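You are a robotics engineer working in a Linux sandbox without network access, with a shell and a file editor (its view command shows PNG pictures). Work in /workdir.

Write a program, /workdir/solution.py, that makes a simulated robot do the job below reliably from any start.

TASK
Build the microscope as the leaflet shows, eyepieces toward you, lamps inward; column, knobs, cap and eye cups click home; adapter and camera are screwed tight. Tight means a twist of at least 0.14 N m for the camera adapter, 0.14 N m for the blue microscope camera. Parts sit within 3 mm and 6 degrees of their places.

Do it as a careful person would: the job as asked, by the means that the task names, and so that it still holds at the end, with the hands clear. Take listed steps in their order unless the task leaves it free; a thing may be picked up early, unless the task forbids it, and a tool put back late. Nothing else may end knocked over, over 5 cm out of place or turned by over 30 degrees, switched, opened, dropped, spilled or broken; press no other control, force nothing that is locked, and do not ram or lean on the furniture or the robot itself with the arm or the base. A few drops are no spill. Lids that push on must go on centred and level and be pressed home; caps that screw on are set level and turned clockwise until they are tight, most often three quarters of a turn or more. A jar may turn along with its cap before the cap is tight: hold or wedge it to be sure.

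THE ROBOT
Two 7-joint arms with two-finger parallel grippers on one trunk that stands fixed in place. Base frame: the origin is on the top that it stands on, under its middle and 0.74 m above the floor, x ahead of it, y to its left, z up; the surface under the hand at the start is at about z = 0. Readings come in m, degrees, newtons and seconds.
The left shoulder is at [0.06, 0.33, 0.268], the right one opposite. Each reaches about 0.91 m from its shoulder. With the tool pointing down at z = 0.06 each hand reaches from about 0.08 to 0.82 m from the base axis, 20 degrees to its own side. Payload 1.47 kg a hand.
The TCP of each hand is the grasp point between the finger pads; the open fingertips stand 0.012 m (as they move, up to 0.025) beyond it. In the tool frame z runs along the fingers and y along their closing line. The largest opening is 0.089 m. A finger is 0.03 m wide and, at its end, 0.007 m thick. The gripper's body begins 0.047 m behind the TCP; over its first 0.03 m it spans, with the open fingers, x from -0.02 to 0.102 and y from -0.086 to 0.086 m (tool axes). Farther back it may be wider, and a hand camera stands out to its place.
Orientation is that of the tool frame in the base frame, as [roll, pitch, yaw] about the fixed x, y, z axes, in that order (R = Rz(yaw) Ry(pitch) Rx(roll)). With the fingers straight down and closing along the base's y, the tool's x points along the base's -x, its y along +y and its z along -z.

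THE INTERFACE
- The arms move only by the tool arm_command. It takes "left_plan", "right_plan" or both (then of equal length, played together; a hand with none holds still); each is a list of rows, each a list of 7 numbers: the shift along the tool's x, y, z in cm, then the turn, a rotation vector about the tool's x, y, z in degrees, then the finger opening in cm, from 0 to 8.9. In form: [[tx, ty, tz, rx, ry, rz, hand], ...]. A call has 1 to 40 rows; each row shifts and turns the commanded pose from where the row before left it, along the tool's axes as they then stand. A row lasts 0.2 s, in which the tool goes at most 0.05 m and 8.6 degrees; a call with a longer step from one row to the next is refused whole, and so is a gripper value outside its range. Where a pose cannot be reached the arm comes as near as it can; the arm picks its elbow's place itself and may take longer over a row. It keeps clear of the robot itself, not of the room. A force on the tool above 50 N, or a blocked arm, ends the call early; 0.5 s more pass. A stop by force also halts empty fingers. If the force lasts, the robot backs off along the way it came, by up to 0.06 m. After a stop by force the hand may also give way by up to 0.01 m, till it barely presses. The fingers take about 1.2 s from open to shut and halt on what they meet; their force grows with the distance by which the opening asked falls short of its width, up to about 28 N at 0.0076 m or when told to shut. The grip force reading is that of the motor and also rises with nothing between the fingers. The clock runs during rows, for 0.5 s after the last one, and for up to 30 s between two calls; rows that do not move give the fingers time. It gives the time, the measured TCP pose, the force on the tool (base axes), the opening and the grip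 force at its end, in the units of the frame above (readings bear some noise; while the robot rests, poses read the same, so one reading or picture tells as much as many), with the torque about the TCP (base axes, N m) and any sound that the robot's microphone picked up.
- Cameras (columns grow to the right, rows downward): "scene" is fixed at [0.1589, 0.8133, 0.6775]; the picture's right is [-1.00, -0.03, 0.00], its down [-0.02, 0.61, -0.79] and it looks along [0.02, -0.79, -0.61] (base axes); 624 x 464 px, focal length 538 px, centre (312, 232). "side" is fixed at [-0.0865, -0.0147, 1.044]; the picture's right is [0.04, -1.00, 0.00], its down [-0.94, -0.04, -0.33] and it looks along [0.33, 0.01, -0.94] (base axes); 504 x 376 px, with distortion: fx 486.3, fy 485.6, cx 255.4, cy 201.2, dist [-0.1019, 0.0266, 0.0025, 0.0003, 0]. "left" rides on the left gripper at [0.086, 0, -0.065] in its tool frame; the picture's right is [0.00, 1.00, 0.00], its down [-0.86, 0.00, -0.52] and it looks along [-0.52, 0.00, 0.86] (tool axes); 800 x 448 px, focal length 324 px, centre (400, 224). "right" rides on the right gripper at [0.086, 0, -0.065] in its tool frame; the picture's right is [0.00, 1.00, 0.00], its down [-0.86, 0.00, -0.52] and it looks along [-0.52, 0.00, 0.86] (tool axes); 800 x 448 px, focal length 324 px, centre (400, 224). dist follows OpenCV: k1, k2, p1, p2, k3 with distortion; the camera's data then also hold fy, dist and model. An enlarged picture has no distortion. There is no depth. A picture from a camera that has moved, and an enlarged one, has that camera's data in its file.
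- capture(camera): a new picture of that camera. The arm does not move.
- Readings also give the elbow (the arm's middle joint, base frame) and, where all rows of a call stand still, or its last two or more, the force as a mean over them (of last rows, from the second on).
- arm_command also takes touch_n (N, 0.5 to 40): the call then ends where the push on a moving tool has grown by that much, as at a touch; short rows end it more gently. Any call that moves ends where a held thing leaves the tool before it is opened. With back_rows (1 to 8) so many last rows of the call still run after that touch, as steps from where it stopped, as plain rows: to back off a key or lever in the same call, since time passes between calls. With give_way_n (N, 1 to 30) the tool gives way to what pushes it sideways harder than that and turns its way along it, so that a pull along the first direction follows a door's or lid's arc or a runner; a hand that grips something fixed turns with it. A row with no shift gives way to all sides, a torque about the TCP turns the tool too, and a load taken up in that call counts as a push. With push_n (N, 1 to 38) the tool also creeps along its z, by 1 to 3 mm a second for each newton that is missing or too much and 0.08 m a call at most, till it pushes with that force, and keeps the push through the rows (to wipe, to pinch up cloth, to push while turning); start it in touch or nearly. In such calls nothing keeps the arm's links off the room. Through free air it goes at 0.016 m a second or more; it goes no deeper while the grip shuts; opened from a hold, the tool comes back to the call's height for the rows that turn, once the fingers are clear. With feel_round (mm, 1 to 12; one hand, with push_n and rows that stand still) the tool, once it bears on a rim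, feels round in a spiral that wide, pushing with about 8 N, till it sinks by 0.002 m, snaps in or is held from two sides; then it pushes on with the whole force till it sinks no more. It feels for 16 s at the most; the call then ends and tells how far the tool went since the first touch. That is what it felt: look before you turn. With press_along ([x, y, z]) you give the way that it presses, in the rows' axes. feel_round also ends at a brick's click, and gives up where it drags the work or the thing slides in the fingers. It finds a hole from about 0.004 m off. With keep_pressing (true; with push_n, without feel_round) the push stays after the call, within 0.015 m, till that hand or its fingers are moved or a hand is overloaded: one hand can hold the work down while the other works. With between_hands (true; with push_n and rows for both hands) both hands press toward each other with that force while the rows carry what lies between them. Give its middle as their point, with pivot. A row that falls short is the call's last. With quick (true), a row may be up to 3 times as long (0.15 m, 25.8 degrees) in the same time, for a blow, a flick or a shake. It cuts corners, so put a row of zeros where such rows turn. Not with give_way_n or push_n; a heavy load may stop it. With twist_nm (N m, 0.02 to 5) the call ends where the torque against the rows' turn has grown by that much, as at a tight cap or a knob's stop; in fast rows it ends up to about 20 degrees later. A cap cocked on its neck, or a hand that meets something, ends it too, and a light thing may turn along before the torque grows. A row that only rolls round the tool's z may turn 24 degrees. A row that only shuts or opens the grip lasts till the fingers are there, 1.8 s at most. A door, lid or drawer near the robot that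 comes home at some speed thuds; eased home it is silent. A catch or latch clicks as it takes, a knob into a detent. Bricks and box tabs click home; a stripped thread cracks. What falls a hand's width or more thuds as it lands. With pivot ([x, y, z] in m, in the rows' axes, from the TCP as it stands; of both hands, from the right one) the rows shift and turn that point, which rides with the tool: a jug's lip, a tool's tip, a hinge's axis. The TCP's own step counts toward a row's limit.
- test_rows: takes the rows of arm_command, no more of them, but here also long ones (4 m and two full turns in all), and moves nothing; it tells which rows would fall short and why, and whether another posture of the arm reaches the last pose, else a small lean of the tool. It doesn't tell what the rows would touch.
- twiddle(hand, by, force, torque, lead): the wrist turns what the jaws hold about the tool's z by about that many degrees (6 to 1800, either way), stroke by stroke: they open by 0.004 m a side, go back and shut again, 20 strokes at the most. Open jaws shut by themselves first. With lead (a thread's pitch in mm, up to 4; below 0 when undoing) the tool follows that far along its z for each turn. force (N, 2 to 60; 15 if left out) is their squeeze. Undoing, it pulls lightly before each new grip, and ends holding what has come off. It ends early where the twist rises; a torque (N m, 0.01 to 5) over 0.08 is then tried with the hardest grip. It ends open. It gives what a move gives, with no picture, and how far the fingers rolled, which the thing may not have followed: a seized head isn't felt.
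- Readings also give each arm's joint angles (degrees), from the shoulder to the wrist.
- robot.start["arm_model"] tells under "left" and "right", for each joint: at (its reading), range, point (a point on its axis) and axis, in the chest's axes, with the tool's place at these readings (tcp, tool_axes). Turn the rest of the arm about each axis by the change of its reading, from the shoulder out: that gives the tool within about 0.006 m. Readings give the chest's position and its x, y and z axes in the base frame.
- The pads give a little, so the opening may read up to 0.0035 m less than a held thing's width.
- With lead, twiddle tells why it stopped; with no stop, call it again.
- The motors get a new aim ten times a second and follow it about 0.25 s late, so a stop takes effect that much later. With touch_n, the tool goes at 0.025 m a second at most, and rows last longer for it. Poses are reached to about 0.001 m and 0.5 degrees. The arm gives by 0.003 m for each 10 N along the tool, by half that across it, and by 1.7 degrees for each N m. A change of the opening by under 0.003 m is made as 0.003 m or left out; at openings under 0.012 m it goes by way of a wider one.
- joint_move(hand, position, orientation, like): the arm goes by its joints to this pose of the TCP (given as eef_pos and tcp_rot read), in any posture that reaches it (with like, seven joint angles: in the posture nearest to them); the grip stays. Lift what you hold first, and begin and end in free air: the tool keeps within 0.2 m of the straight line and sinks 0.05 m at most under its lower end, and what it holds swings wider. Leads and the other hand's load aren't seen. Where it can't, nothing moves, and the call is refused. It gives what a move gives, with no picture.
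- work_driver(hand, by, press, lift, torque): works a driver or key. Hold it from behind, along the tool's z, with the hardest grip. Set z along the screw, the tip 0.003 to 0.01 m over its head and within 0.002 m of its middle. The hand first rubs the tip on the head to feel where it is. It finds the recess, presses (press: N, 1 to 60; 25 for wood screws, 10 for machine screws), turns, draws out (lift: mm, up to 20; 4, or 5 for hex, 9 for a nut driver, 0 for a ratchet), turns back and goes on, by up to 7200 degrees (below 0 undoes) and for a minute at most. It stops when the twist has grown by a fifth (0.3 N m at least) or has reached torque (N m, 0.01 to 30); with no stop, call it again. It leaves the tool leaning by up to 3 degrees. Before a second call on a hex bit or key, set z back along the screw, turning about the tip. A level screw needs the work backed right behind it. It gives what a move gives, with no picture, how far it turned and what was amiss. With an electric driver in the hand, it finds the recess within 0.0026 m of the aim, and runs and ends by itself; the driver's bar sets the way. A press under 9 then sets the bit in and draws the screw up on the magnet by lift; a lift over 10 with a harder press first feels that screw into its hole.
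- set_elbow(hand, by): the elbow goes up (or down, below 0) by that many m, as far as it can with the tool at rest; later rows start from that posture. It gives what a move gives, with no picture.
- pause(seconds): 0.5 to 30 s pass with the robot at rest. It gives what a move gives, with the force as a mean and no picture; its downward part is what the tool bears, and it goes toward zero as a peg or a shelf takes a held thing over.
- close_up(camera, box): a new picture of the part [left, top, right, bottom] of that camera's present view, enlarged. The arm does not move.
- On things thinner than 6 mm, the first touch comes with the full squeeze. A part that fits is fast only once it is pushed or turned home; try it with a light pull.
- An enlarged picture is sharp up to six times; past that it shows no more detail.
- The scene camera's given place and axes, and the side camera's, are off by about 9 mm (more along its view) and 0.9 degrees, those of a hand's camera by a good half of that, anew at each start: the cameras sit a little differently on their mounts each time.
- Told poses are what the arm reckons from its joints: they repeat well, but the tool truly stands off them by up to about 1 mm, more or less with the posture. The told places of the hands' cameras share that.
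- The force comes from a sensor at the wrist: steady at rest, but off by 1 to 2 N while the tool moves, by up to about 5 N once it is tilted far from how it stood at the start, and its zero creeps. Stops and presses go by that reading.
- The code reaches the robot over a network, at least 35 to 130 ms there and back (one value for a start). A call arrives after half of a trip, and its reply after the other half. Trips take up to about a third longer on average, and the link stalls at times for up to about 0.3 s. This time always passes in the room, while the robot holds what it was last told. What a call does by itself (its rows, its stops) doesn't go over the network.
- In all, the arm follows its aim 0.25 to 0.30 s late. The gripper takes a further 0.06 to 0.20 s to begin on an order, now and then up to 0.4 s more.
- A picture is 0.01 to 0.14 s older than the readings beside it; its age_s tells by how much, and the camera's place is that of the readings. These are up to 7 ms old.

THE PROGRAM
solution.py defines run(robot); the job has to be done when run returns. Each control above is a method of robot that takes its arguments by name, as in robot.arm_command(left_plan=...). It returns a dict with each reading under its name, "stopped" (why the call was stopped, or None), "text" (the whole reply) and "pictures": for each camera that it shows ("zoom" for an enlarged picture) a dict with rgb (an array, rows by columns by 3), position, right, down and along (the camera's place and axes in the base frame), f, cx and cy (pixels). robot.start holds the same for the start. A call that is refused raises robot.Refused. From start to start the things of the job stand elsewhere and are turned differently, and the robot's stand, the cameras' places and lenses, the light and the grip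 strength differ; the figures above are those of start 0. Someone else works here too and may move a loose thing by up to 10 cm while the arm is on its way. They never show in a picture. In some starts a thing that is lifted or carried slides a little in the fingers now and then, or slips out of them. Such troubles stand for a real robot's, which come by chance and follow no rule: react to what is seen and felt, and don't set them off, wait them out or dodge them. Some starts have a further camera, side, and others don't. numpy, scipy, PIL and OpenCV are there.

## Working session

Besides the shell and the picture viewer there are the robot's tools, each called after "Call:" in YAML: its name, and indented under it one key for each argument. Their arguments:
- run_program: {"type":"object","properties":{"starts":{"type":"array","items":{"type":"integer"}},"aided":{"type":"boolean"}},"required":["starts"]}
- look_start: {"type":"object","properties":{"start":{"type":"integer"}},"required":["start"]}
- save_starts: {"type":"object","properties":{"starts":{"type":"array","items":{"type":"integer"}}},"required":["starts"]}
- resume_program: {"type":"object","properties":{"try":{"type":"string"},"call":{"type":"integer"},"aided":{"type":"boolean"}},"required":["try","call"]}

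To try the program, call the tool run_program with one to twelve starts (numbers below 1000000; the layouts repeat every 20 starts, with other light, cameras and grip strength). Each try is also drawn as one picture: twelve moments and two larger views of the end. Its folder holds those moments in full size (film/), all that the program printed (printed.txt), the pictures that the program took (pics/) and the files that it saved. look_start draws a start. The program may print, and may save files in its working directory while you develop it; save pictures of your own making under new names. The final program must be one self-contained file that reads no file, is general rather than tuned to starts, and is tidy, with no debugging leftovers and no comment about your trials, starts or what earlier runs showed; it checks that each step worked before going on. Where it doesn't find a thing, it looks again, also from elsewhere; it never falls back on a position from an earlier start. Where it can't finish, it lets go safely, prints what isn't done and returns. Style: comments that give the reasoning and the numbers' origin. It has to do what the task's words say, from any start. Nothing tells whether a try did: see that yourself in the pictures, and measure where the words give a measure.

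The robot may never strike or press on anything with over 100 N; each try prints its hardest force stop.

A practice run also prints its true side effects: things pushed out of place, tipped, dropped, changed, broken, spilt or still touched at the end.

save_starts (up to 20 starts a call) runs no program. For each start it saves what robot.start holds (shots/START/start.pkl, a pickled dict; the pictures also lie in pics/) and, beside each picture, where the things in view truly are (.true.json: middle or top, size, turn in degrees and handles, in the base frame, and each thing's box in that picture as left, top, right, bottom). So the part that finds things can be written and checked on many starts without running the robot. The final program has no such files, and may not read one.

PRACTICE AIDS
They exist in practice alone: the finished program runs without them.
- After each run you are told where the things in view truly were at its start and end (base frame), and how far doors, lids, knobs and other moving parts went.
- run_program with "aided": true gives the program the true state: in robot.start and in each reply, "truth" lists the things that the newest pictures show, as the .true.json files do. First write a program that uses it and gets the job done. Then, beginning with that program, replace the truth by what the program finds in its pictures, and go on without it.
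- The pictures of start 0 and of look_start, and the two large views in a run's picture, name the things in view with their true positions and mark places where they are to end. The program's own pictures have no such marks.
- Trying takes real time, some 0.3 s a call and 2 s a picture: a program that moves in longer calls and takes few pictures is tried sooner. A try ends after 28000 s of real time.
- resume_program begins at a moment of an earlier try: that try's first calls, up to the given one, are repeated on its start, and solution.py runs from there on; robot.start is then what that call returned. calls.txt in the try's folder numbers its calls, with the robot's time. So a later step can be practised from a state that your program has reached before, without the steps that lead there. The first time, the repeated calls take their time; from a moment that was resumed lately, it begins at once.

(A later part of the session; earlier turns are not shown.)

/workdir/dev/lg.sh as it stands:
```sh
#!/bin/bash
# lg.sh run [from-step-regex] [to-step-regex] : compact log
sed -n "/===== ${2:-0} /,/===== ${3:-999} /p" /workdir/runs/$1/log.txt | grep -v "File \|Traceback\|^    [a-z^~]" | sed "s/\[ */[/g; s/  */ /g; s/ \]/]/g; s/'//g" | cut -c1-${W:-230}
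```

```bash
cd /workdir; W=200 bash dev/lg.sh 031_start7 11 15 | head -230
```

```text
372 ===== 11 objective real 0
372 CHOSE right lean 0/1 w 58 yaw -180 to 180 0.7s
373 r 1 t690 p [253.6 27.7 169.4] y-90 F [0.8 -0.3 0.1] M [0.02, 0.09, -0.01] w72.5 
374 r swing t695 p [321.6 -14.9 250.1] y45 F [0.8 -0.1 -0.4] M [-0.01, 0.07, 0.0] w72.5 q [50 -12 0 126 0 66 5] 
375 r swing t698 p [389.9 -58. 136.2] y-180 F [0.3 -0.2 0.3] M [0.01, 0.0, -0.01] w72.5 q [45 0 -6 134 0 47 -141] [LIKE [40. -1. 0. 134. 0. 47. -141.]]
376 SEE objective lens [376] True met [0.94] moved [-0.3 -0.3 0.4 0. 0. -0.] at [389.6 -58.3 4.4 0. -0. 0.1]
377 r 17 {touch_n: 6} t702 p [389.4 -58.6 66.3] y-180 F [0.4 0. 0.3] M [-0.02, 0.01, 0.0] w72.5 
378 SEE objective lens [378] True met [0.95] moved [0.3 -0.2 -0. 0. -0. -0.] at [389.9 -58.5 4.4 0. -0. 0.1]
378 SEE objective lens [376, 378] True met [0.93] moved [-0.4 0.1 0.2 -0. 0. 0.] at [389.6 -58.4 4.6 0. -0. 0.1]
379 r 1 t704 p [389.3 -58.6 66.4] y-180 F [0.5 0. 0.3] M [-0.04, 0.03, 0.0] w58.1 
380 r 4 {touch_n: 25} t706 p [389.9 -58.7 74.] y-180 F [0.4 0.1 -1.] M [-0.04, 0.02, -0.01] w58.1 
381 r 5 t708 p [389.8 -59.1 154.3] y-180 F [0.7 -0.3 -1.2] M [0.03, 0.07, 0.0] w58.1 
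382 r swing t709 p [324.4 40.7 284.6] y-180 F [0.7 -0.1 -0.8] M [0.0, 0.06, 0.0] w58.1 q [55 -5 0 113 0 71 -125] 
383 r swing t711 p [258.8 139.3 284.7] y180 F [0.7 -0.1 -1.1] M [-0.01, 0.06, -0.01] w58.1 q [61 6 7 101 -2 73 -111] [LIKE [68. 6. 0. 101. -1. 73. -112.]]
384 l 1 t712 p [299.5 619.8 349.1] y50 F [-0.1 -0.1 0.5] M [-0.01, -0.01, 0.0] w40.1 
385 l swing t715 p [372.8 160.5 187.9] y90 F [-6.1 1.1 1.6] M [0.16, -0.24, 0.92] w40.1 q [-12 -4 2 152 73 83 31] 
387 l 13 {touch_n: 4} t718 p [373.6 108. 173.6] y90 F [-6.3 0.7 1.6] M [0.15, -0.26, 0.96] w40.1 
388 l 1 t719 p [372.4 107.9 173.5] y90 F [-9.7 1.6 2.4] M [0.13, -0.23, 0.88] w19.9 
389 SEE focus arm [389] True met [0.86] moved [-1.9 -0.6 1. 0. 0. 0.6] at [373.2 89.9 93.7 0.1 -0.9 0.1]
390 r 4 t722 p [256.8 90. 280.5] y180 F [0.5 -0.3 -1.1] M [0.01, 0.04, -0.01] w58.1 
391 r 16 {touch_n: 6} t726 p [258.6 90. 213.4] y-180 F [0.5 -0.2 -0.7] M [0.01, 0.04, 0.01] w58.1 
392 SEE focus arm [389, 392] True met [0.81, 0.21, 0.21, 0.81, 0.17] moved [-0.1 0.1 0.4 0. 0. -0.1] at [373.1 89.8 94. 0.1 -0.9 0.]
392 HOLD 392 [0.92] moved [-0.5 -0. -0.1 -0. 0.1 0.]
393 r 5 {touch_n: 5} t728 p [256.8 89.5 206.6] y-180 F [0.5 -0.2 -0.9] M [0.0, 0.04, 0.0] w58.1 
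398 CREEP [-0.9 -0.2 -0.] -> [0. 0.1 0.] 0.4 p [257.8 89.8 198.3] F [0.8 -0.2 -1.]
398 in off [0. 0. 42.4]
399 r 30 {touch_n: 8} t742 p [258.7 89.9 155.2] y-180 F [0.3 -0.5 0.4] M [-0.02, 0.02, -0.01] w58.1 [heard: pop, TOUCH]
399 out off [0.3 0.1 -0.7]
400 r 1 t743 p [258.7 89.8 155.1] y-180 F [0.4 -0.3 0.] M [0.01, 0.01, -0.01] w70.3 
401 r 5 t744 p [257.7 89.5 225.2] y-180 F [0.7 -0.2 0.1] M [0.0, 0.06, 0.0] w70.3 
402 SEE focus arm [402] True met [0.91] moved [0.2 0.1 0.5 0. 0. -0.2] at [373.4 89.5 93.1 0.1 -0.9 -0.2]
402 SEE objective lens [402] True met [0.97] moved [-0.2 -0. 0.3 0. 0.2 -0.] at [260.2 89.9 93.1 0.1 -0.7 0.]
402 FIT None [-0.1 -0. -0.2 0. 0.2 0.2] 
402 CHOSE left lean 0/0 w 0 yaw 30 to 30 1.5s
403 l 1 t747 p [372.2 107.9 173.4] y89 F [-6.3 0.9 1.5] M [0.16, -0.25, 0.95] w39.6 [heard: snap]
404 l 4 t749 p [372.9 160.1 188.] y90 F [-6.7 0.7 1.7] M [0.19, -0.28, 1.01] w39.6 
405 r swing t752 p [429.5 -360.1 400.3] y-0 F [0.7 0. 0.3] M [-0.03, 0.07, -0.01] w70.3 q [-2 -19 -2 108 0 91 -4] 
406 l 1 t754 p [372.9 159.9 187.9] y90 F [-6.5 0.8 1.5] M [0.18, -0.26, 0.97] w0.0 
407 l 5 t756 p [372. 160.1 268.] y90 F [-6.6 0.7 1.3] M [0.11, -0.27, 0.97] w0.0 
408 l swing t758 p [372.1 89.5 300.6] y30 F [0.1 -0.2 0.2] M [0.02, 0.01, 0.0] w0.0 q [36 -17 2 122 0 74 67] 
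409 SEE column cap [409] True met [0.98] moved [0.7 0.9 1.2 -0.1 0.5 0.1] at [373.5 90.8 195.9 0. 0.4 0.2]
410 l 14 {touch_n: 6} t761 p [374.6 90.8 241.7] y30 F [-0.2 -0.1 0.2] M [0.0, -0.02, 0.01] w0.0 
411 l 16 {touch_n: 3} t764 p [374.5 91.4 232.1] y30 F [-0.6 0. 1.] M [0.03, -0.03, 0.02] w0.0 [TOUCH]
412 l 5 t766 p [371.9 89.8 300.8] y30 F [-0.1 0.1 0.6] M [0.0, -0.02, 0.02] w0.0 
412 ===== 12 head real 129
412 CHOSE right lean 0/1 w 56 yaw -0 to -0 0.2s
413 l swing t769 p [299.6 620.4 350.2] y50 F [-0.1 -0.1 0.2] M [0.01, -0.02, 0.02] w0.0 q [-49 -20 -1 117 0 83 0] 
414 r 1 t770 p [429.5 -360.1 400.1] y-0 F [0.4 0. 0.6] M [-0.02, 0.02, 0.0] w70.3 
415 r 5 t772 p [428.7 -360.1 480.2] y-0 F [0.4 -0.1 0.2] M [0.0, 0.03, -0.01] w70.3 
416 r swing t774 p [405.6 -178.2 136.] y-0 F [0.4 -0.2 0.4] M [0.0, 0.02, -0.01] w70.3 q [23 -10 1 144 0 46 24] 
417 SEE microscope head [417] True met [0.8, 0.42, 0.8, 0.52, 0.35, 0.49, 0.6, 0.13, 0.09, 0.14, 0.12] moved [-0.6 0.6 0.5 0.1 -0.3 0.1] at [389. -178. 6.5 0.1 -0.3 0.]
418 r 17 {touch_n: 6} t779 p [406.1 -178.6 66.5] y0 F [0.3 0.1 0.3] M [-0.04, 0.0, 0.0] w70.3 
419 SEE microscope head [419] True met [0.95] moved [0.2 -0.5 0.1 0.1 -0.2 0.2] at [389.2 -178.6 6.6 0.2 -0.5 0.3]
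419 SEE microscope head [417, 419] True met [0.72, 0.66, 0.71, 0.45, 0.37, 0.63, 0.7, 0.12, 0.12, 0.13, 0.13] moved [0. 0.3 0. 0. 0. -0.6] at [389.2 -178.3 6.6 0.2 -0.5 -0.3]
420 r 1 t783 p [406.1 -178.5 66.6] y0 F [-0.2 -0.6 1.2] M [-0.13, -0.17, -0.03] w55.9 
421 r 9 {touch_n: 25} t786 p [406.5 -178.2 94.6] y0 F [0.3 0.3 -5.] M [-0.07, -0.08, 0.0] w55.9 
422 r 5 t788 p [405.9 -178.3 174.6] y0 F [0.2 0.3 -5.2] M [-0.06, -0.09, 0.01] w55.9 
423 r swing t789 p [273.1 90.2 294.7] y0 F [0.1 0. -5.3] M [-0.04, -0.1, 0.0] w55.9 q [60 -2 3 108 0 74 63] 
424 l 1 t791 p [299.6 620.4 349.] y50 F [0. -0.1 0.4] M [0.0, 0.0, 0.02] w40.1 
425 l swing t793 p [373.3 160.5 187.6] y90 F [-6.7 0.9 1.1] M [0.11, -0.27, 1.01] w40.1 q [-13 -4 2 152 73 83 32] 
427 l 13 {touch_n: 4} t797 p [372.9 107.8 173.2] y89 F [-6.7 0.8 2.] M [0.24, -0.26, 0.99] w40.1 
428 l 1 t798 p [372.5 107.8 173.1] y89 F [-8.4 1. 1.7] M [0.15, -0.26, 0.99] w19.9 
429 l 3 t799 p [372.5 107.8 173.1] y89 F [-8.8 1.2 1.5] M [0.14, -0.24, 0.99] w19.9 
430 l 3 t800 p [372.6 107.8 173.1] y90 F [-11.5 2.8 2.8] M [0.16, -0.25, 1.01] w19.9 
431 SEE objective lens [431] True met [0.99] moved [-0. 0.3 0.7 -0. 0. -0.] at [260.3 90.2 93.6 0.1 -0.9 -0.2]
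432 r 3 t802 p [274.5 89.1 291.] y-0 F [0.2 0.3 -4.6] M [-0.07, -0.1, 0.01] w55.9 
433 r 17 {touch_n: 6} t806 p [274.9 89.9 223.5] y-0 F [0.7 0.2 -5.] M [-0.06, -0.02, 0.01] w55.9 
434 SEE objective lens [431, 434] True met [0.96] moved [-0. -0.1 0.2 0. -0. 0.] at [260.2 90.1 93.8 0.1 -0.9 -0.2]
434 HOLD 434 [0.99] moved [-0.3 0. 0.1 0. -0. 0.]
435 r 5 {touch_n: 5} t808 p [276. 90.1 216.6] y-0 F [0.3 0.4 -4.8] M [-0.08, -0.09, 0.01] w55.9 
440 CREEP [0.1 0.2 0.] -> [0.7 -0.7 0.] -0.6 p [276.8 89.2 207.5] F [0.8 0.4 -5.]
440 in off [0.8 -0.3 23.4]
441 r 23 {touch_n: 8} t817 p [276.3 90.2 202.1] y-0 F [-0.2 -0.4 -5.] M [0.02, -0.03, 0.0] w55.9 [heard: pop, TOUCH]
442 r 4 t818 p [276.4 90. 206.9] y0 F [0.5 0. -5.] M [-0.03, -0.05, 0.0] w55.9 
444 CREEP [0.9 0.8 0.] -> [0.4 -0.1 0.] 0.1 p [275.9 89.1 207.1] F [0.4 0.3 -4.6]
445 r 23 {touch_n: 8} t826 p [275.9 89. 184.] y-0 F [0.2 -0.1 -3.3] M [-0.09, -0.05, 0.0] w55.9 [TOUCH]
445 out off [-0.5 -0.7 -0.1]
446 r 1 t827 p [276. 89. 184.] y-0 F [0.4 -0.1 0.7] M [-0.02, 0.04, 0.0] w67.7 [heard: snap]
447 r 5 t828 p [275.1 89. 253.4] y-0 F [0.6 0. 0.] M [-0.03, 0.06, 0.0] w67.7 
448 SEE objective lens [448] True met [] moved [0. 0. -0. -0. 0. -0.] at [260.3 90.1 92.9 0.1 -0.9 -0.2]
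448 SEE microscope head [448] True met [0.69, 0.36, 0.36, 0.34, 0.31, 0.2, 0.29, 0.1, 0.15, 0.11, 0.12] moved [0.1 0.3 0.1 -0.1 -0.3 -0.1] at [259.3 89.4 122.9 -0. -1.2 -0.2]
448 FIT None [-0.5 -0.7 0.1 -0.1 -0.3 0.] head 0.0 -0.7
449 r swing t834 p [247.9 90. 365.1] y180 F [0.3 0.2 0.1] M [-0.06, 0.01, 0.0] w67.7 q [58 -3 7 98 1 85 -114] [LIKE [66. -3. 0. 98. -0. 85. -114.]]
450 SEE base [450] True met [0.84, 0.81, 0.35, 0.39, 0.43] moved [-0.3 -0.2 -0. -0. -0. 0.] at [259.4 90. 24.4 0.1 -0.1 -0.2]
450 SEE microscope head [450] True met [0.83, 0.44, 0.3, 0.28, 0.3, 0.19, 0.2, 0.12, 0.16, 0.15, 0.14] moved [0.9 0.4 0.1 -0. 0. -0.1] at [259.6 89.6 123. 0.1 -0.9 -0.3]
450 HEAD -0.0 -0.3
450 ===== 13 camera adapter real 257
450 CHOSE right lean 0/1 w 30 yaw -180 to -150 1.1s
451 r 1 t838 p [247.9 90. 364.9] y180 F [0.4 -0.1 0.2] M [-0.01, 0.03, 0.0] w43.7 
452 r swing t840 p [313.1 -74.8 142.8] y180 F [0.4 0. 0.1] M [-0.04, 0.02, 0.0] w43.7 q [45 -14 0 147 0 47 -135] 
453 r 4 t841 p [313.9 -73.2 103.6] y-180 F [0.4 0. 0.4] M [-0.03, 0.02, 0.0] w43.7 
454 SEE camera adapter [454] True met [0.91] moved [0.3 0. -0. -0. 0. 0.] at [314.2 -73.9 4. -0. 0. 0.1]
455 r 18 {touch_n: 6} t846 p [314.9 -74.1 32.4] y180 F [0.2 0.1 0.3] M [-0.03, -0.01, 0.0] w43.7 
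456 SEE camera adapter [456] True met [0.9] moved [0.3 -0.1 0.8 0. -0. -0.] at [314.6 -74. 4.7 0. 0. 0.1]
456 SEE camera adapter [454, 456] True met [0.88] moved [-0.9 -0. 0.6 -0. 0. 0.] at [313.7 -74. 5.3 -0. 0. 0.1]
457 r 4 t847 p [313.2 -73.5 34.8] y-180 F [0.3 0.2 0.1] M [-0.06, 0.01, 0.0] w43.7 
458 r 1 t849 p [313.2 -73.5 34.8] y-180 F [0.5 0. 0.3] M [-0.02, 0.03, 0.01] w29.5 
459 r 4 {touch_n: 25} t850 p [313.8 -73.7 43.] y-180 F [0.3 0.2 -0.7] M [-0.06, 0.01, 0.0] w29.5 
460 r 4 t852 p [313.6 -74.2 82.6] y-180 F [0.5 0.4 -0.3] M [-0.09, 0.04, 0.0] w29.3 
461 r swing t854 p [294.9 7.8 333.3] y-165 F [0.6 -0.2 -0.1] M [-0.01, 0.06, 0.0] w29.3 q [54 -14 2 114 0 79 -140] 
462 r swing t855 p [277.1 89.6 332.7] y-150 F [0.2 0.2 -0.1] M [-0.03, 0.01, 0.0] w29.3 q [57 -2 6 102 -1 79 -146] [LIKE [63. -2. 0. 102. -1. 79. -147.]]
463 SEE microscope head [463] True met [0.92] moved [-0.2 -0.1 -0.1 -0. 0. -0.2] at [259.3 89.6 122.8 0. -0.9 -0.5]
464 r 3 t856 p [277.9 88.1 327.9] y-150 F [0.1 0.5 -0.2] M [-0.1, -0.01, 0.0] w29.3 
465 r 17 {touch_n: 6} t860 p [278.8 90.2 260.2] y-150 F [0.6 0.3 -0.4] M [-0.07, 0.05, 0.01] w29.3 
466 SEE microscope head [463, 466] True met [0.82, 0.47, 0.39, 0.32, 0.32, 0.23, 0.23, 0.18, 0.16, 0.12, 0.1] moved [-0.1 -0.1 0.7 -0. 0. -0.1] at [259.2 89.5 123.5 0. -0.9 -0.6]
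466 HOLD 466 [0.92] moved [-0.1 -0. 0.3 0. -0.3 0.]
467 r 4 {touch_n: 5} t863 p [279.1 89.5 254.7] y-151 F [0.6 0. -0.1] M [-0.03, 0.06, 0.01] w29.3 
472 CREEP [0.3 0.5 0.] -> [-0.4 0.2 -0.] -0.5 p [278.5 89.2 245.1] F [0.8 0.3 -0.4]
473 r 1 t872 p [278.6 89.2 245.1] y-151 F [0.8 0.2 0.1] M [-0.06, 0.09, 0.01] w33.6 
474 r 6 t874 p [278.8 89.2 242.] y-151 F [0.7 0.3 0.4] M [-0.07, 0.07, 0.01] w33.6 
475 r 1 t875 p [279. 89.1 242.1] y-151 F [1.2 -0.1 0.6] M [-0.05, 0.1, 0.0] w29.5 
476 r 40 {push_n: 2, give_way_n: 1.5, twist_nm: 0.08} t888 p [279.5 89.2 241.6] y49 F [0.9 -0.3 2.6] M [-0.04, 0.1, 0.03] w29.5 q [54 0 9 115 -1 65 14] 
477 r 30 {push_n: 2, give_way_n: 1.5, twist_nm: 0.08} t894 p [279.2 88.7 241.3] y-71 F [-0.2 -0.3 2.7] M [-0.05, 0.01, 0.02] w29.5 q [52 0 11 115 -1 65 134] 
478 r 14 {touch_n: 2} t896 p [279.2 88.7 241.4] y-71 F [0.3 -0.1 0.2] M [-0.01, -0.02, 0.01] w29.5 [TOUCH]
479 r 1 t898 p [279.2 88.7 241.3] y-71 F [0.2 0.1 0.3] M [-0.04, 0.0, 0.0] w46.3 
480 r 12 t901 p [279.3 89. 241.7] y-161 F [0.5 0.3 0.3] M [-0.07, 0.04, -0.01] w46.3 
481 r 3 t902 p [279.1 89.1 241.4] y-161 F [0.6 0.1 0.3] M [-0.04, 0.06, 0.0] w46.3 
482 r 1 t903 p [279.2 89. 241.5] y-161 F [0.7 0.2 0.9] M [-0.06, 0.05, -0.02] w29.5 
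483 r 40 {push_n: 2, give_way_n: 1.5, twist_nm: 0.08} t917 p [278.6 89.1 240.9] y40 F [0.1 -0.2 3.1] M [-0.11, 0.01, 0.04] w29.5 q [46 0 17 115 -1 65 24] 
484 r 27 {push_n: 2, give_way_n: 1.5, twist_nm: 0.08} t922 p [278.9 89.1 240.6] y-69 F [0.1 -0.2 2.7] M [-0.05, 0.05, 0.02] w29.5 q [45 0 18 115 -1 65 132] 
485 r 1 t924 p [278.9 88.7 239.7] y-69 F [0.4 0.2 -0.2] M [-0.06, 0.03, 0.0] w46.3 
486 r 12 t927 p [278.9 89. 240.1] y-158 F [0.5 0.3 0.] M [-0.07, 0.05, -0.01] w46.3 
487 r 3 t928 p [278.9 89. 239.9] y-159 F [0.4 0.3 0.] M [-0.06, 0.03, -0.01] w46.3 
488 r 1 t929 p [278.9 89. 240.] y-159 F [0.9 0. 0.4] M [-0.06, 0.03, -0.01] w29.5 
489 r 40 {push_n: 2, give_way_n: 1.5, twist_nm: 0.08} t944 p [278.8 88.6 239.5] y41 F [-0.4 -0.2 0.8] M [0.0, -0.02, 0.02] w29.5 q [41 0 22 115 -1 65 22] 
490 r 28 {push_n: 2, give_way_n: 1.5, twist_nm: 0.08} t950 p [278.7 88.8 239.2] y-71 F [0.4 -0.6 3.1] M [-0.02, 0.04, 0.03] w29.5 q [40 0 23 115 -1 64 134] 
491 r 1 t951 p [279.3 89.1 238.7] y-71 F [0.6 -0.2 0.3] M [0.01, 0.07, 0.0] w46.3 
492 r 12 t954 p [279.3 88.6 238.3] y-161 F [0.5 0.1 -0.6] M [-0.05, 0.04, 0.0] w46.3 
493 r 3 t955 p [278.1 89.1 240.4] y-161 F [1. 0. 0.4] M [-0.02, 0.12, 0.0] w46.3 
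494 r 1 t956 p [278.3 88.9 240.5] y-161 F [1.1 -0.8 0.5] M [-0.06, 0.03, -0.01] w29.5 
495 r 40 {push_n: 2, give_way_n: 1.5, twist_nm: 0.08} t969 p [278.7 88.7 239.9] y38 F [0.6 -1.9 2.9] M [-0.13, 0.04, 0.03] w29.5 q [37 0 26 115 -1 64 25] 
496 r 27 {push_n: 2, give_way_n: 1.5, twist_nm: 0.08} t974 p [278.7 88.4 239.7] y-50 F [0.9 0. 0.9] M [-0.01, 0.05, -0.07] w29.5 q [37 0 26 115 -1 64 113] [stopped in row 23 (right hand): the torque g
497 r 2 {push_n: 8} t975 p [277.6 89.1 239.] y-51 F [-2.3 -1.1 8.1] M [-0.16, 0.04, 0.12] w29.5 q [37 0 26 115 -1 64 115] [heard: pop]
498 r 2 {push_n: 8} t976 p [277.7 89.6 238.9] y-53 F [-3.2 -2.1 9.5] M [-0.23, 0.09, 0.13] w29.5 q [37 0 26 115 -2 64 117] 
499 r 2 {push_n: 8} t977 p [278.1 89.4 239.1] y-55 F [-2.1 -1.4 7.1] M [-0.15, 0.0, 0.16] w29.5 q [37 0 26 115 -1 65 119] 
500 r 2 {push_n: 8} t978 p [277.6 89.4 238.9] y-57 F [-2.3 -2. 8.7] M [-0.16, 0.01, 0.16] w29.5 q [37 0 26 115 -2 64 121] 
501 r 2 {push_n: 8} t979 p [277.9 89.5 239.] y-59 F [-2.3 -2. 7.8] M [-0.18, 0.14, 0.16] w29.5 q [37 0 26 115 -2 64 123] 
502 r 2 {push_n: 8} t980 p [277.8 89.1 239.] y-61 F [-0.9 -1.9 6.9] M [-0.16, -0.01, 0.19] w29.5 q [37 0 26 115 -1 64 125] 
503 r 2 {push_n: 8} t981 p [277.9 89.2 239.] y-63 F [-2.7 -2.5 9.3] M [-0.22, 0.14, 0.19] w29.5 q [37 0 26 115 -1 64 127] 
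504 r 2 {push_n: 8} t982 p [277.8 88.9 239.1] y-65 F [-2.1 -2.4 8.] M [-0.17, 0.14, 0.17] w29.5 q [37 0 26 115 -1 64 128] 
505 r 2 {push_n: 8} t983 p [277.7 88.7 239.1] y-67 F [-1.5 -1.8 7.5] M [-0.17, 0.08, 0.19] w29.5 q [37 0 26 116 -1 64 131] 
506 r 2 {push_n: 8} t984 p [277.8 88.8 239.] y-69 F [-2.9 -2.9 9.6] M [-0.19, 0.14, 0.21] w29.5 q [37 0 26 115 -1 64 132] 
507 r 1 t986 p [277.6 88.2 239.3] y-69 F [0. 0.4 0.1] M [-0.09, -0.02, -0.02] w41.3 
508 r 5 t988 p [276.9 88.9 304.2] y-69 F [0.3 0. 0.] M [-0.02, 0.02, -0.01] w41.3 
509 SEE microscope head [509] True met [0.26, 0.14, 0.17, 0.35, 0.17, 0.1, 0.66, 0.08, 0.26, 0.13, 0.14] moved [-1.4 -2.1 -0.4 0.2 -0. -10.3] at [258.4 91.3 122.5 0.1 -1. -10.9]
509 SEE camera adapter [509] True met [0.94] moved [-0. -1.5 -1. -0.1 -0.6 -0.] at [278. 87.8 206.2 -0. -1.6 -0.6]
509 FIT None [-0.7 0.6 -0.6 -0. -0.6 10.3] head -10.7 1.4
509 CHOSE left lean 0/0 w 0 yaw 0 to 0 1.2s
510 l 1 t991 p [371.2 108.1 172.9] y89 F [-6.7 0.7 1.1] M [0.14, -0.26, 1.0] w39.6 
511 l 4 t993 p [373.2 160.2 187.9] y89 F [-7. 0.7 1.1] M [0.14, -0.29, 1.05] w39.6 
512 r swing t996 p [429.3 -360.6 400.1] y-0 F [0.3 0. 0.] M [-0.02, 0.03, 0.0] w41.3 q [-3 -19 -2 108 0 91 -4] 
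513 l 1 t998 p [373.9 160.4 187.6] y89 F [-6.9 0.6 1.2] M [0.14, -0.28, 1.03] w0.0 
514 l 5 t1000 p [373.8 160.4 267.9] y89 F [-6.8 1. 0.8] M [0.06, -0.27, 1.02] w0.0 
515 l swing t1002 p [372.9 90.6 301.2] y0 F [-0.3 0. -0.5] M [-0.01, -0.06, 0.0] w0.0 q [36 -17 2 122 0 74 38] 
516 SEE column cap [516] True met [0.54, 0.44, 1.0] moved [-4.5 -0.2 0.8 -0. -0.2 -0.] at [368.8 90.5 195.5 0.1 -0.3 0.2]
517 l 14 {touch_n: 6} t1006 p [368. 90.5 242.3] y0 F [-0.4 0. 0.2] M [0.0, -0.07, 0.0] w0.0 
518 l 17 {touch_n: 3} t1009 p [368.5 90.2 232.4] y0 F [-0.8 0.1 0.7] M [0.01, -0.08, 0.01] w0.0 [TOUCH]
519 l 21 {touch_n: 22} t1012 p [368.6 90.5 232.] y0 F [-1.6 1. 1.8] M [-0.02, -0.06, 0.01] w0.0 [heard: snap, TOUCH]
520 l 5 t1014 p [373.1 90.3 300.9] y0 F [-0.2 0. -0.1] M [0.0, -0.04, 0.0] w0.0 
520 ===== 14 camera real 815
520 CHOSE right lean 0/1 w 42 yaw 82 to 169 0.7s
521 l swing t1018 p [299.9 620.3 349.7] y50 F [-0.4 0.3 -0.1] M [-0.04, -0.08, 0.0] w0.0 q [-49 -20 -1 117 0 83 0] 
522 r 1 t1019 p [429.4 -360.2 400.2] y-0 F [0.3 0.1 0.1] M [-0.04, 0.02, -0.01] w56.4 
523 r swing t1021 p [355.5 -287.9 112.8] y82 F [0.3 0.4 0.5] M [-0.08, 0.0, 0.0] w56.4 q [-9 -24 18 160 10 44 -82] 
524 SEE microscope camera [524] True met [1.0] moved [0. 1. 1.8 0. -0. 0.2] at [355.8 -286.9 5.8 -0. -0. 82.1]
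525 r 17 {touch_n: 6} t1026 p [355.6 -286.8 43.5] y82 F [0.4 0.5 0.1] M [-0.1, 0.01, 0.0] w56.4 
526 SEE microscope camera [526] True met [0.98] moved [0.3 -0.3 -0.1 -0. -0. -0.] at [356.1 -287.2 5.7 -0. -0. 82.1]
526 SEE microscope camera [524, 526] True met [0.97] moved [-0.1 0. 0. 0. -0. -0.1] at [356. -287.2 5.7 -0. -0. 82.]
527 r 1 t1028 p [355.5 -286.8 43.4] y82 F [-0.3 0.4 0.4] M [-0.09, -0.05, 0.0] w42.0 
528 r 4 {touch_n: 25} t1029 p [355.7 -286.5 51.7] y82 F [0.3 0. -0.8] M [-0.02, 0.02, -0.01] w42.0 
529 r 4 t1031 p [355.9 -286.4 91.2] y82 F [0.1 0.2 -0.9] M [-0.05, -0.01, -0.01] w42.0 
530 r swing t1033 p [273.8 86.1 367.6] y169 F [0.5 0.4 -0.8] M [-0.09, 0.05, -0.01] w42.0 q [54 -2 8 96 0 85 -106] [LIKE [63. -2. 0. 96. -1. 85. -106.]]
531 l 1 t1035 p [300.2 619.8 349.8] y50 F [-0.5 0.1 0.] M [-0.01, -0.07, 0.01] w40.1 
532 l swing t1037 p [372.7 159.9 188.1] y89 F [-6.7 1.1 0.9] M [0.08, -0.28, 1.0] w40.1 q [-13 -4 3 152 73 83 32] 
534 l 13 {touch_n: 4} t1040 p [372.6 108.4 173.6] y90 F [-6.7 0.9 1.] M [0.09, -0.27, 1.0] w40.1 
535 l 1 t1042 p [372.2 108.4 173.4] y90 F [-8.8 1.3 1.1] M [0.08, -0.27, 1.04] w19.9 
536 l 3 t1043 p [372.2 108.4 173.4] y90 F [-9.1 1.3 1.3] M [0.12, -0.26, 1.02] w19.9 
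537 l 3 t1044 p [372.2 108.4 173.4] y90 F [-11.7 2.9 2.3] M [0.09, -0.25, 1.05] w19.9 
538 l 3 t1046 p [372.2 108.4 173.4] y90 F [-11.8 3. 2.3] M [0.09, -0.26, 1.06] w19.9 
539 l 3 t1047 p [372.2 108.4 173.4] y90 F [-11.6 3.1 2.4] M [0.12, -0.25, 1.03] w19.9 
540 SEE camera adapter [540] True met [0.89] moved [2.7 2.7 0.1 0. 0. 0.] at [280.5 88.9 207.2 0.2 -0.9 -10.9]
541 r 3 t1048 p [277.5 88.6 361.8] y169 F [0. 0.4 -0.9] M [-0.09, -0.03, 0.0] w42.0 
542 r 16 {touch_n: 6} t1052 p [279.2 89.9 294.5] y169 F [-0.1 0.4 -0.9] M [-0.08, -0.03, 0.0] w42.0 
543 SEE camera adapter [540, 543] True met [0.82, 0.41, 0.53, 0.23, 0.24] moved [-0.2 -0. 0.6 0. 0. 0.] at [280.3 88.9 207.9 0.2 -0.9 -10.9]
543 HOLD 543 [0.99] moved [0.1 -0.1 -0. -0. -0. -0.]
544 r 5 {touch_n: 5} t1054 p [279.9 89. 288.5] y169 F [0.1 0.4 -0.8] M [-0.09, 0.0, 0.0] w42.0 
549 CREEP [1. 0.1 0.] -> [0.4 -0. 0.] 0.6 p [279.5 88.9 280.1] F [0.2 0.7 -0.9]
550 r 1 t1062 p [279.5 89. 280.2] y169 F [0.4 0. 0.2] M [-0.02, 0.04, 0.0] w46.1 
551 r 6 t1064 p [279.6 89.1 275.9] y169 F [0.1 0.3 0.3] M [-0.07, -0.01, 0.0] w46.1 
552 r 1 t1065 p [279.6 88.9 276.2] y169 F [0.2 0.2 0.3] M [-0.1, 0.0, 0.01] w42.0 
553 r 40 {push_n: 2, give_way_n: 1.5, twist_nm: 0.08} t1074 p [278.8 89.2 275.4] y9 F [-0.5 0. 2.4] M [-0.11, 0.02, 0.02] w42.0 q [50 -1 12 110 0 71 54] 
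554 r 20 {push_n: 2, give_way_n: 1.5, twist_nm: 0.08} t1079 p [278.9 89.4 275.2] y-71 F [0.6 0.1 2.7] M [-0.06, 0.08, 0.02] w42.0 q [48 -1 14 110 0 70 134] 
555 r 14 {touch_n: 2} t1080 p [278.9 89.2 275.2] y-71 F [0.2 0.1 0.4] M [-0.03, 0.04, -0.02] w42.0 [TOUCH]
556 r 1 t1082 p [278.9 89.3 275.3] y-71 F [0.1 0.2 0.1] M [-0.06, 0.0, -0.01] w61.9 
557 r 12 t1085 p [279.5 89.6 274.8] y-161 F [0. 0.3 0.1] M [-0.06, -0.01, -0.01] w61.9 
558 r 3 t1086 p [278.8 89.3 275.9] y-161 F [0.2 0.5 0.1] M [-0.11, 0.01, 0.0] w61.9 
559 r 1 t1088 p [278.7 88.7 275.9] y-161 F [-0.3 0.4 0.6] M [-0.09, -0.05, 0.0] w42.0 
560 r 40 {push_n: 2, give_way_n: 1.5, twist_nm: 0.08} t1101 p [279. 88.8 275.4] y39 F [0.2 -0.1 2.8] M [-0.1, 0.06, 0.03] w42.0 q [44 -1 18 110 0 70 23] 
561 r 27 {push_n: 2, give_way_n: 1.5, twist_nm: 0.08} t1107 p [279.1 88.7 274.8] y-69 F [-0.4 -0.2 2.6] M [-0.07, -0.01, 0.02] w42.0 q [42 -1 20 110 0 70 132] 
562 r 1 t1108 p [278.3 89.3 274.3] y-69 F [0.2 0.1 0.] M [-0.04, 0.01, -0.01] w61.9 
563 r 12 t1111 p [278.4 88.8 274.2] y-159 F [0.2 0.2 -0.3] M [-0.05, 0.01, -0.01] w61.9 
564 r 3 t1112 p [279.4 89.4 274.3] y-159 F [-0.1 0.3 0.2] M [-0.07, -0.04, 0.01] w61.9 
565 r 1 t1114 p [279.3 88.9 274.7] y-159 F [-0.3 0.1 0.4] M [-0.14, 0.16, 0.0] w42.0 
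566 r 40 {push_n: 2, give_way_n: 1.5, twist_nm: 0.08} t1125 p [278.5 88.3 274.1] y41 F [-1.1 -0.7 2.9] M [-0.15, 0.2, 0.02] w42.0 q [40 -1 23 111 0 70 22] 
567 r 28 {push_n: 2, give_way_n: 1.5, twist_nm: 0.08} t1131 p [279.2 88.4 273.9] y-71 F [0.1 0.4 2.8] M [-0.13, -0.01, 0.02] w42.0 q [38 -1 25 111 0 70 134] 
568 r 1 t1133 p [278.8 88.1 273.3] y-71 F [0.1 0.2 -0.1] M [-0.06, 0.0, 0.01] w61.9 
569 r 12 t1136 p [279. 88. 273.6] y-161 F [0.3 0.5 0.3] M [-0.11, 0.03, 0.0] w61.9 
570 r 3 t1137 p [278.8 88.2 273.7] y-161 F [-0.2 0. 0.3] M [-0.02, -0.03, 0.0] w61.9 
571 r 1 t1139 p [278.9 87.9 273.7] y-161 F [-0.2 -0.1 0.4] M [-0.02, -0.04, 0.01] w42.0 
572 r 40 {push_n: 2, give_way_n: 1.5, twist_nm: 0.08} t1150 p [279.5 88.6 273.2] y39 F [-0.5 -0.2 2.8] M [-0.07, -0.06, 0.02] w42.0 q [37 -1 26 110 0 70 23] 
573 r 27 {push_n: 2, give_way_n: 1.5, twist_nm: 0.08} t1156 p [278.4 88.5 272.2] y-69 F [-1.4 0.1 2.7] M [-0.1, -0.05, 0.01] w42.0 q [36 -1 27 111 0 70 131] [heard: pop]
574 r 1 t1157 p [278.6 88.1 271.8] y-69 F [-0.3 0.3 0.] M [-0.07, -0.06, 0.0] w61.9 
575 r 12 t1160 p [278.3 88.2 271.5] y-159 F [-0.2 0.2 0.5] M [-0.06, -0.05, -0.01] w61.9 
576 r 3 t1161 p [279.4 88.3 273.6] y-159 F [-0.5 0. 0.2] M [-0.04, -0.1, 0.0] w61.9 
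577 r 1 t1163 p [278.7 88.3 273.6] y-159 F [-0.5 0.1 0.4] M [-0.04, -0.06, 0.0] w42.0 
578 r 40 {push_n: 2, give_way_n: 1.5, twist_nm: 0.08} t1165 p [278.8 88. 273.8] y-173 F [0.6 0.5 1.8] M [-0.1, 0.02, -0.07] w42.0 q [37 -1 25 111 0 70 -125] [heard: snap, stopped in row 5 (right hand)
579 r 2 {push_n: 8} t1166 p [278.8 88.3 273.7] y-174 F [-0.7 -1.9 7.7] M [-0.18, 0.02, 0.09] w42.0 q [37 -1 26 111 0 70 -123] 
580 r 2 {push_n: 8} t1167 p [278.8 88.4 273.7] y-177 F [-0.8 -2. 7.8] M [-0.21, 0.05, 0.12] w42.0 q [37 -1 26 110 0 70 -121] 
581 r 2 {push_n: 8} t1168 p [278.6 88.5 273.7] y-178 F [-1. -2.5 7.9] M [-0.15, 0.04, 0.13] w42.0 q [37 -1 26 110 0 70 -119] 
582 r 2 {push_n: 8} t1168 p [277.3 89.3 272.7] y179 F [-2.5 -1.4 7.7] M [-0.24, 0.01, 0.05] w42.0 q [37 -1 26 110 0 70 -117] [heard: pop]
583 r 2 {push_n: 8} t1170 p [277. 89.3 272.6] y177 F [-1.9 -0.8 7.2] M [-0.2, -0.08, 0.14] w42.0 q [37 -1 26 110 0 70 -114] 
584 r 2 {push_n: 8} t1170 p [277.2 89.5 272.6] y175 F [-2.5 -1.4 7.8] M [-0.21, 0.01, 0.15] w42.0 q [37 -1 26 110 -1 70 -112] 
585 r 2 {push_n: 8} t1172 p [277.4 89.6 272.6] y174 F [-2.6 -1.7 8.] M [-0.22, 0.0, 0.16] w42.0 q [37 -1 26 110 -1 70 -111] 
586 r 2 {push_n: 8} t1172 p [277.3 89.3 272.6] y172 F [-2.3 -1.8 8.2] M [-0.2, 0.04, 0.17] w42.0 q [37 -1 26 110 -1 70 -109] 
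587 r 2 {push_n: 8} t1174 p [277.2 88.9 272.6] y170 F [-2.1 -1.6 8.1] M [-0.23, 0.08, 0.16] w42.0 q [37 -1 26 111 0 70 -107] 
588 r 2 {push_n: 8} t1175 p [277.5 89.1 272.6] y168 F [-2.3 -1.6 7.7] M [-0.21, 0.05, 0.2] w42.0 q [37 -1 26 110 0 70 -105] 
589 r 1 t1176 p [277.5 88.7 273.1] y168 F [-0.3 0.7 0.1] M [-0.13, -0.07, 0.0] w54.0 
590 r 5 t1178 p [277.5 88.9 337.8] y167 F [-0.3 0.8 0.1] M [-0.16, -0.05, 0.0] w54.0 
591 SEE camera adapter [591] True met [] moved [0. 0. 0. 0. 0. 0.] at [280. 87.2 207.2 0.2 -0.9 -10.9]
591 SEE microscope camera [591] True met [1.0] moved [-2.3 -0.5 1.3 0.1 -0.4 0.8] at [275.4 87.1 234.4 0.2 -1.3 -11.5]
```

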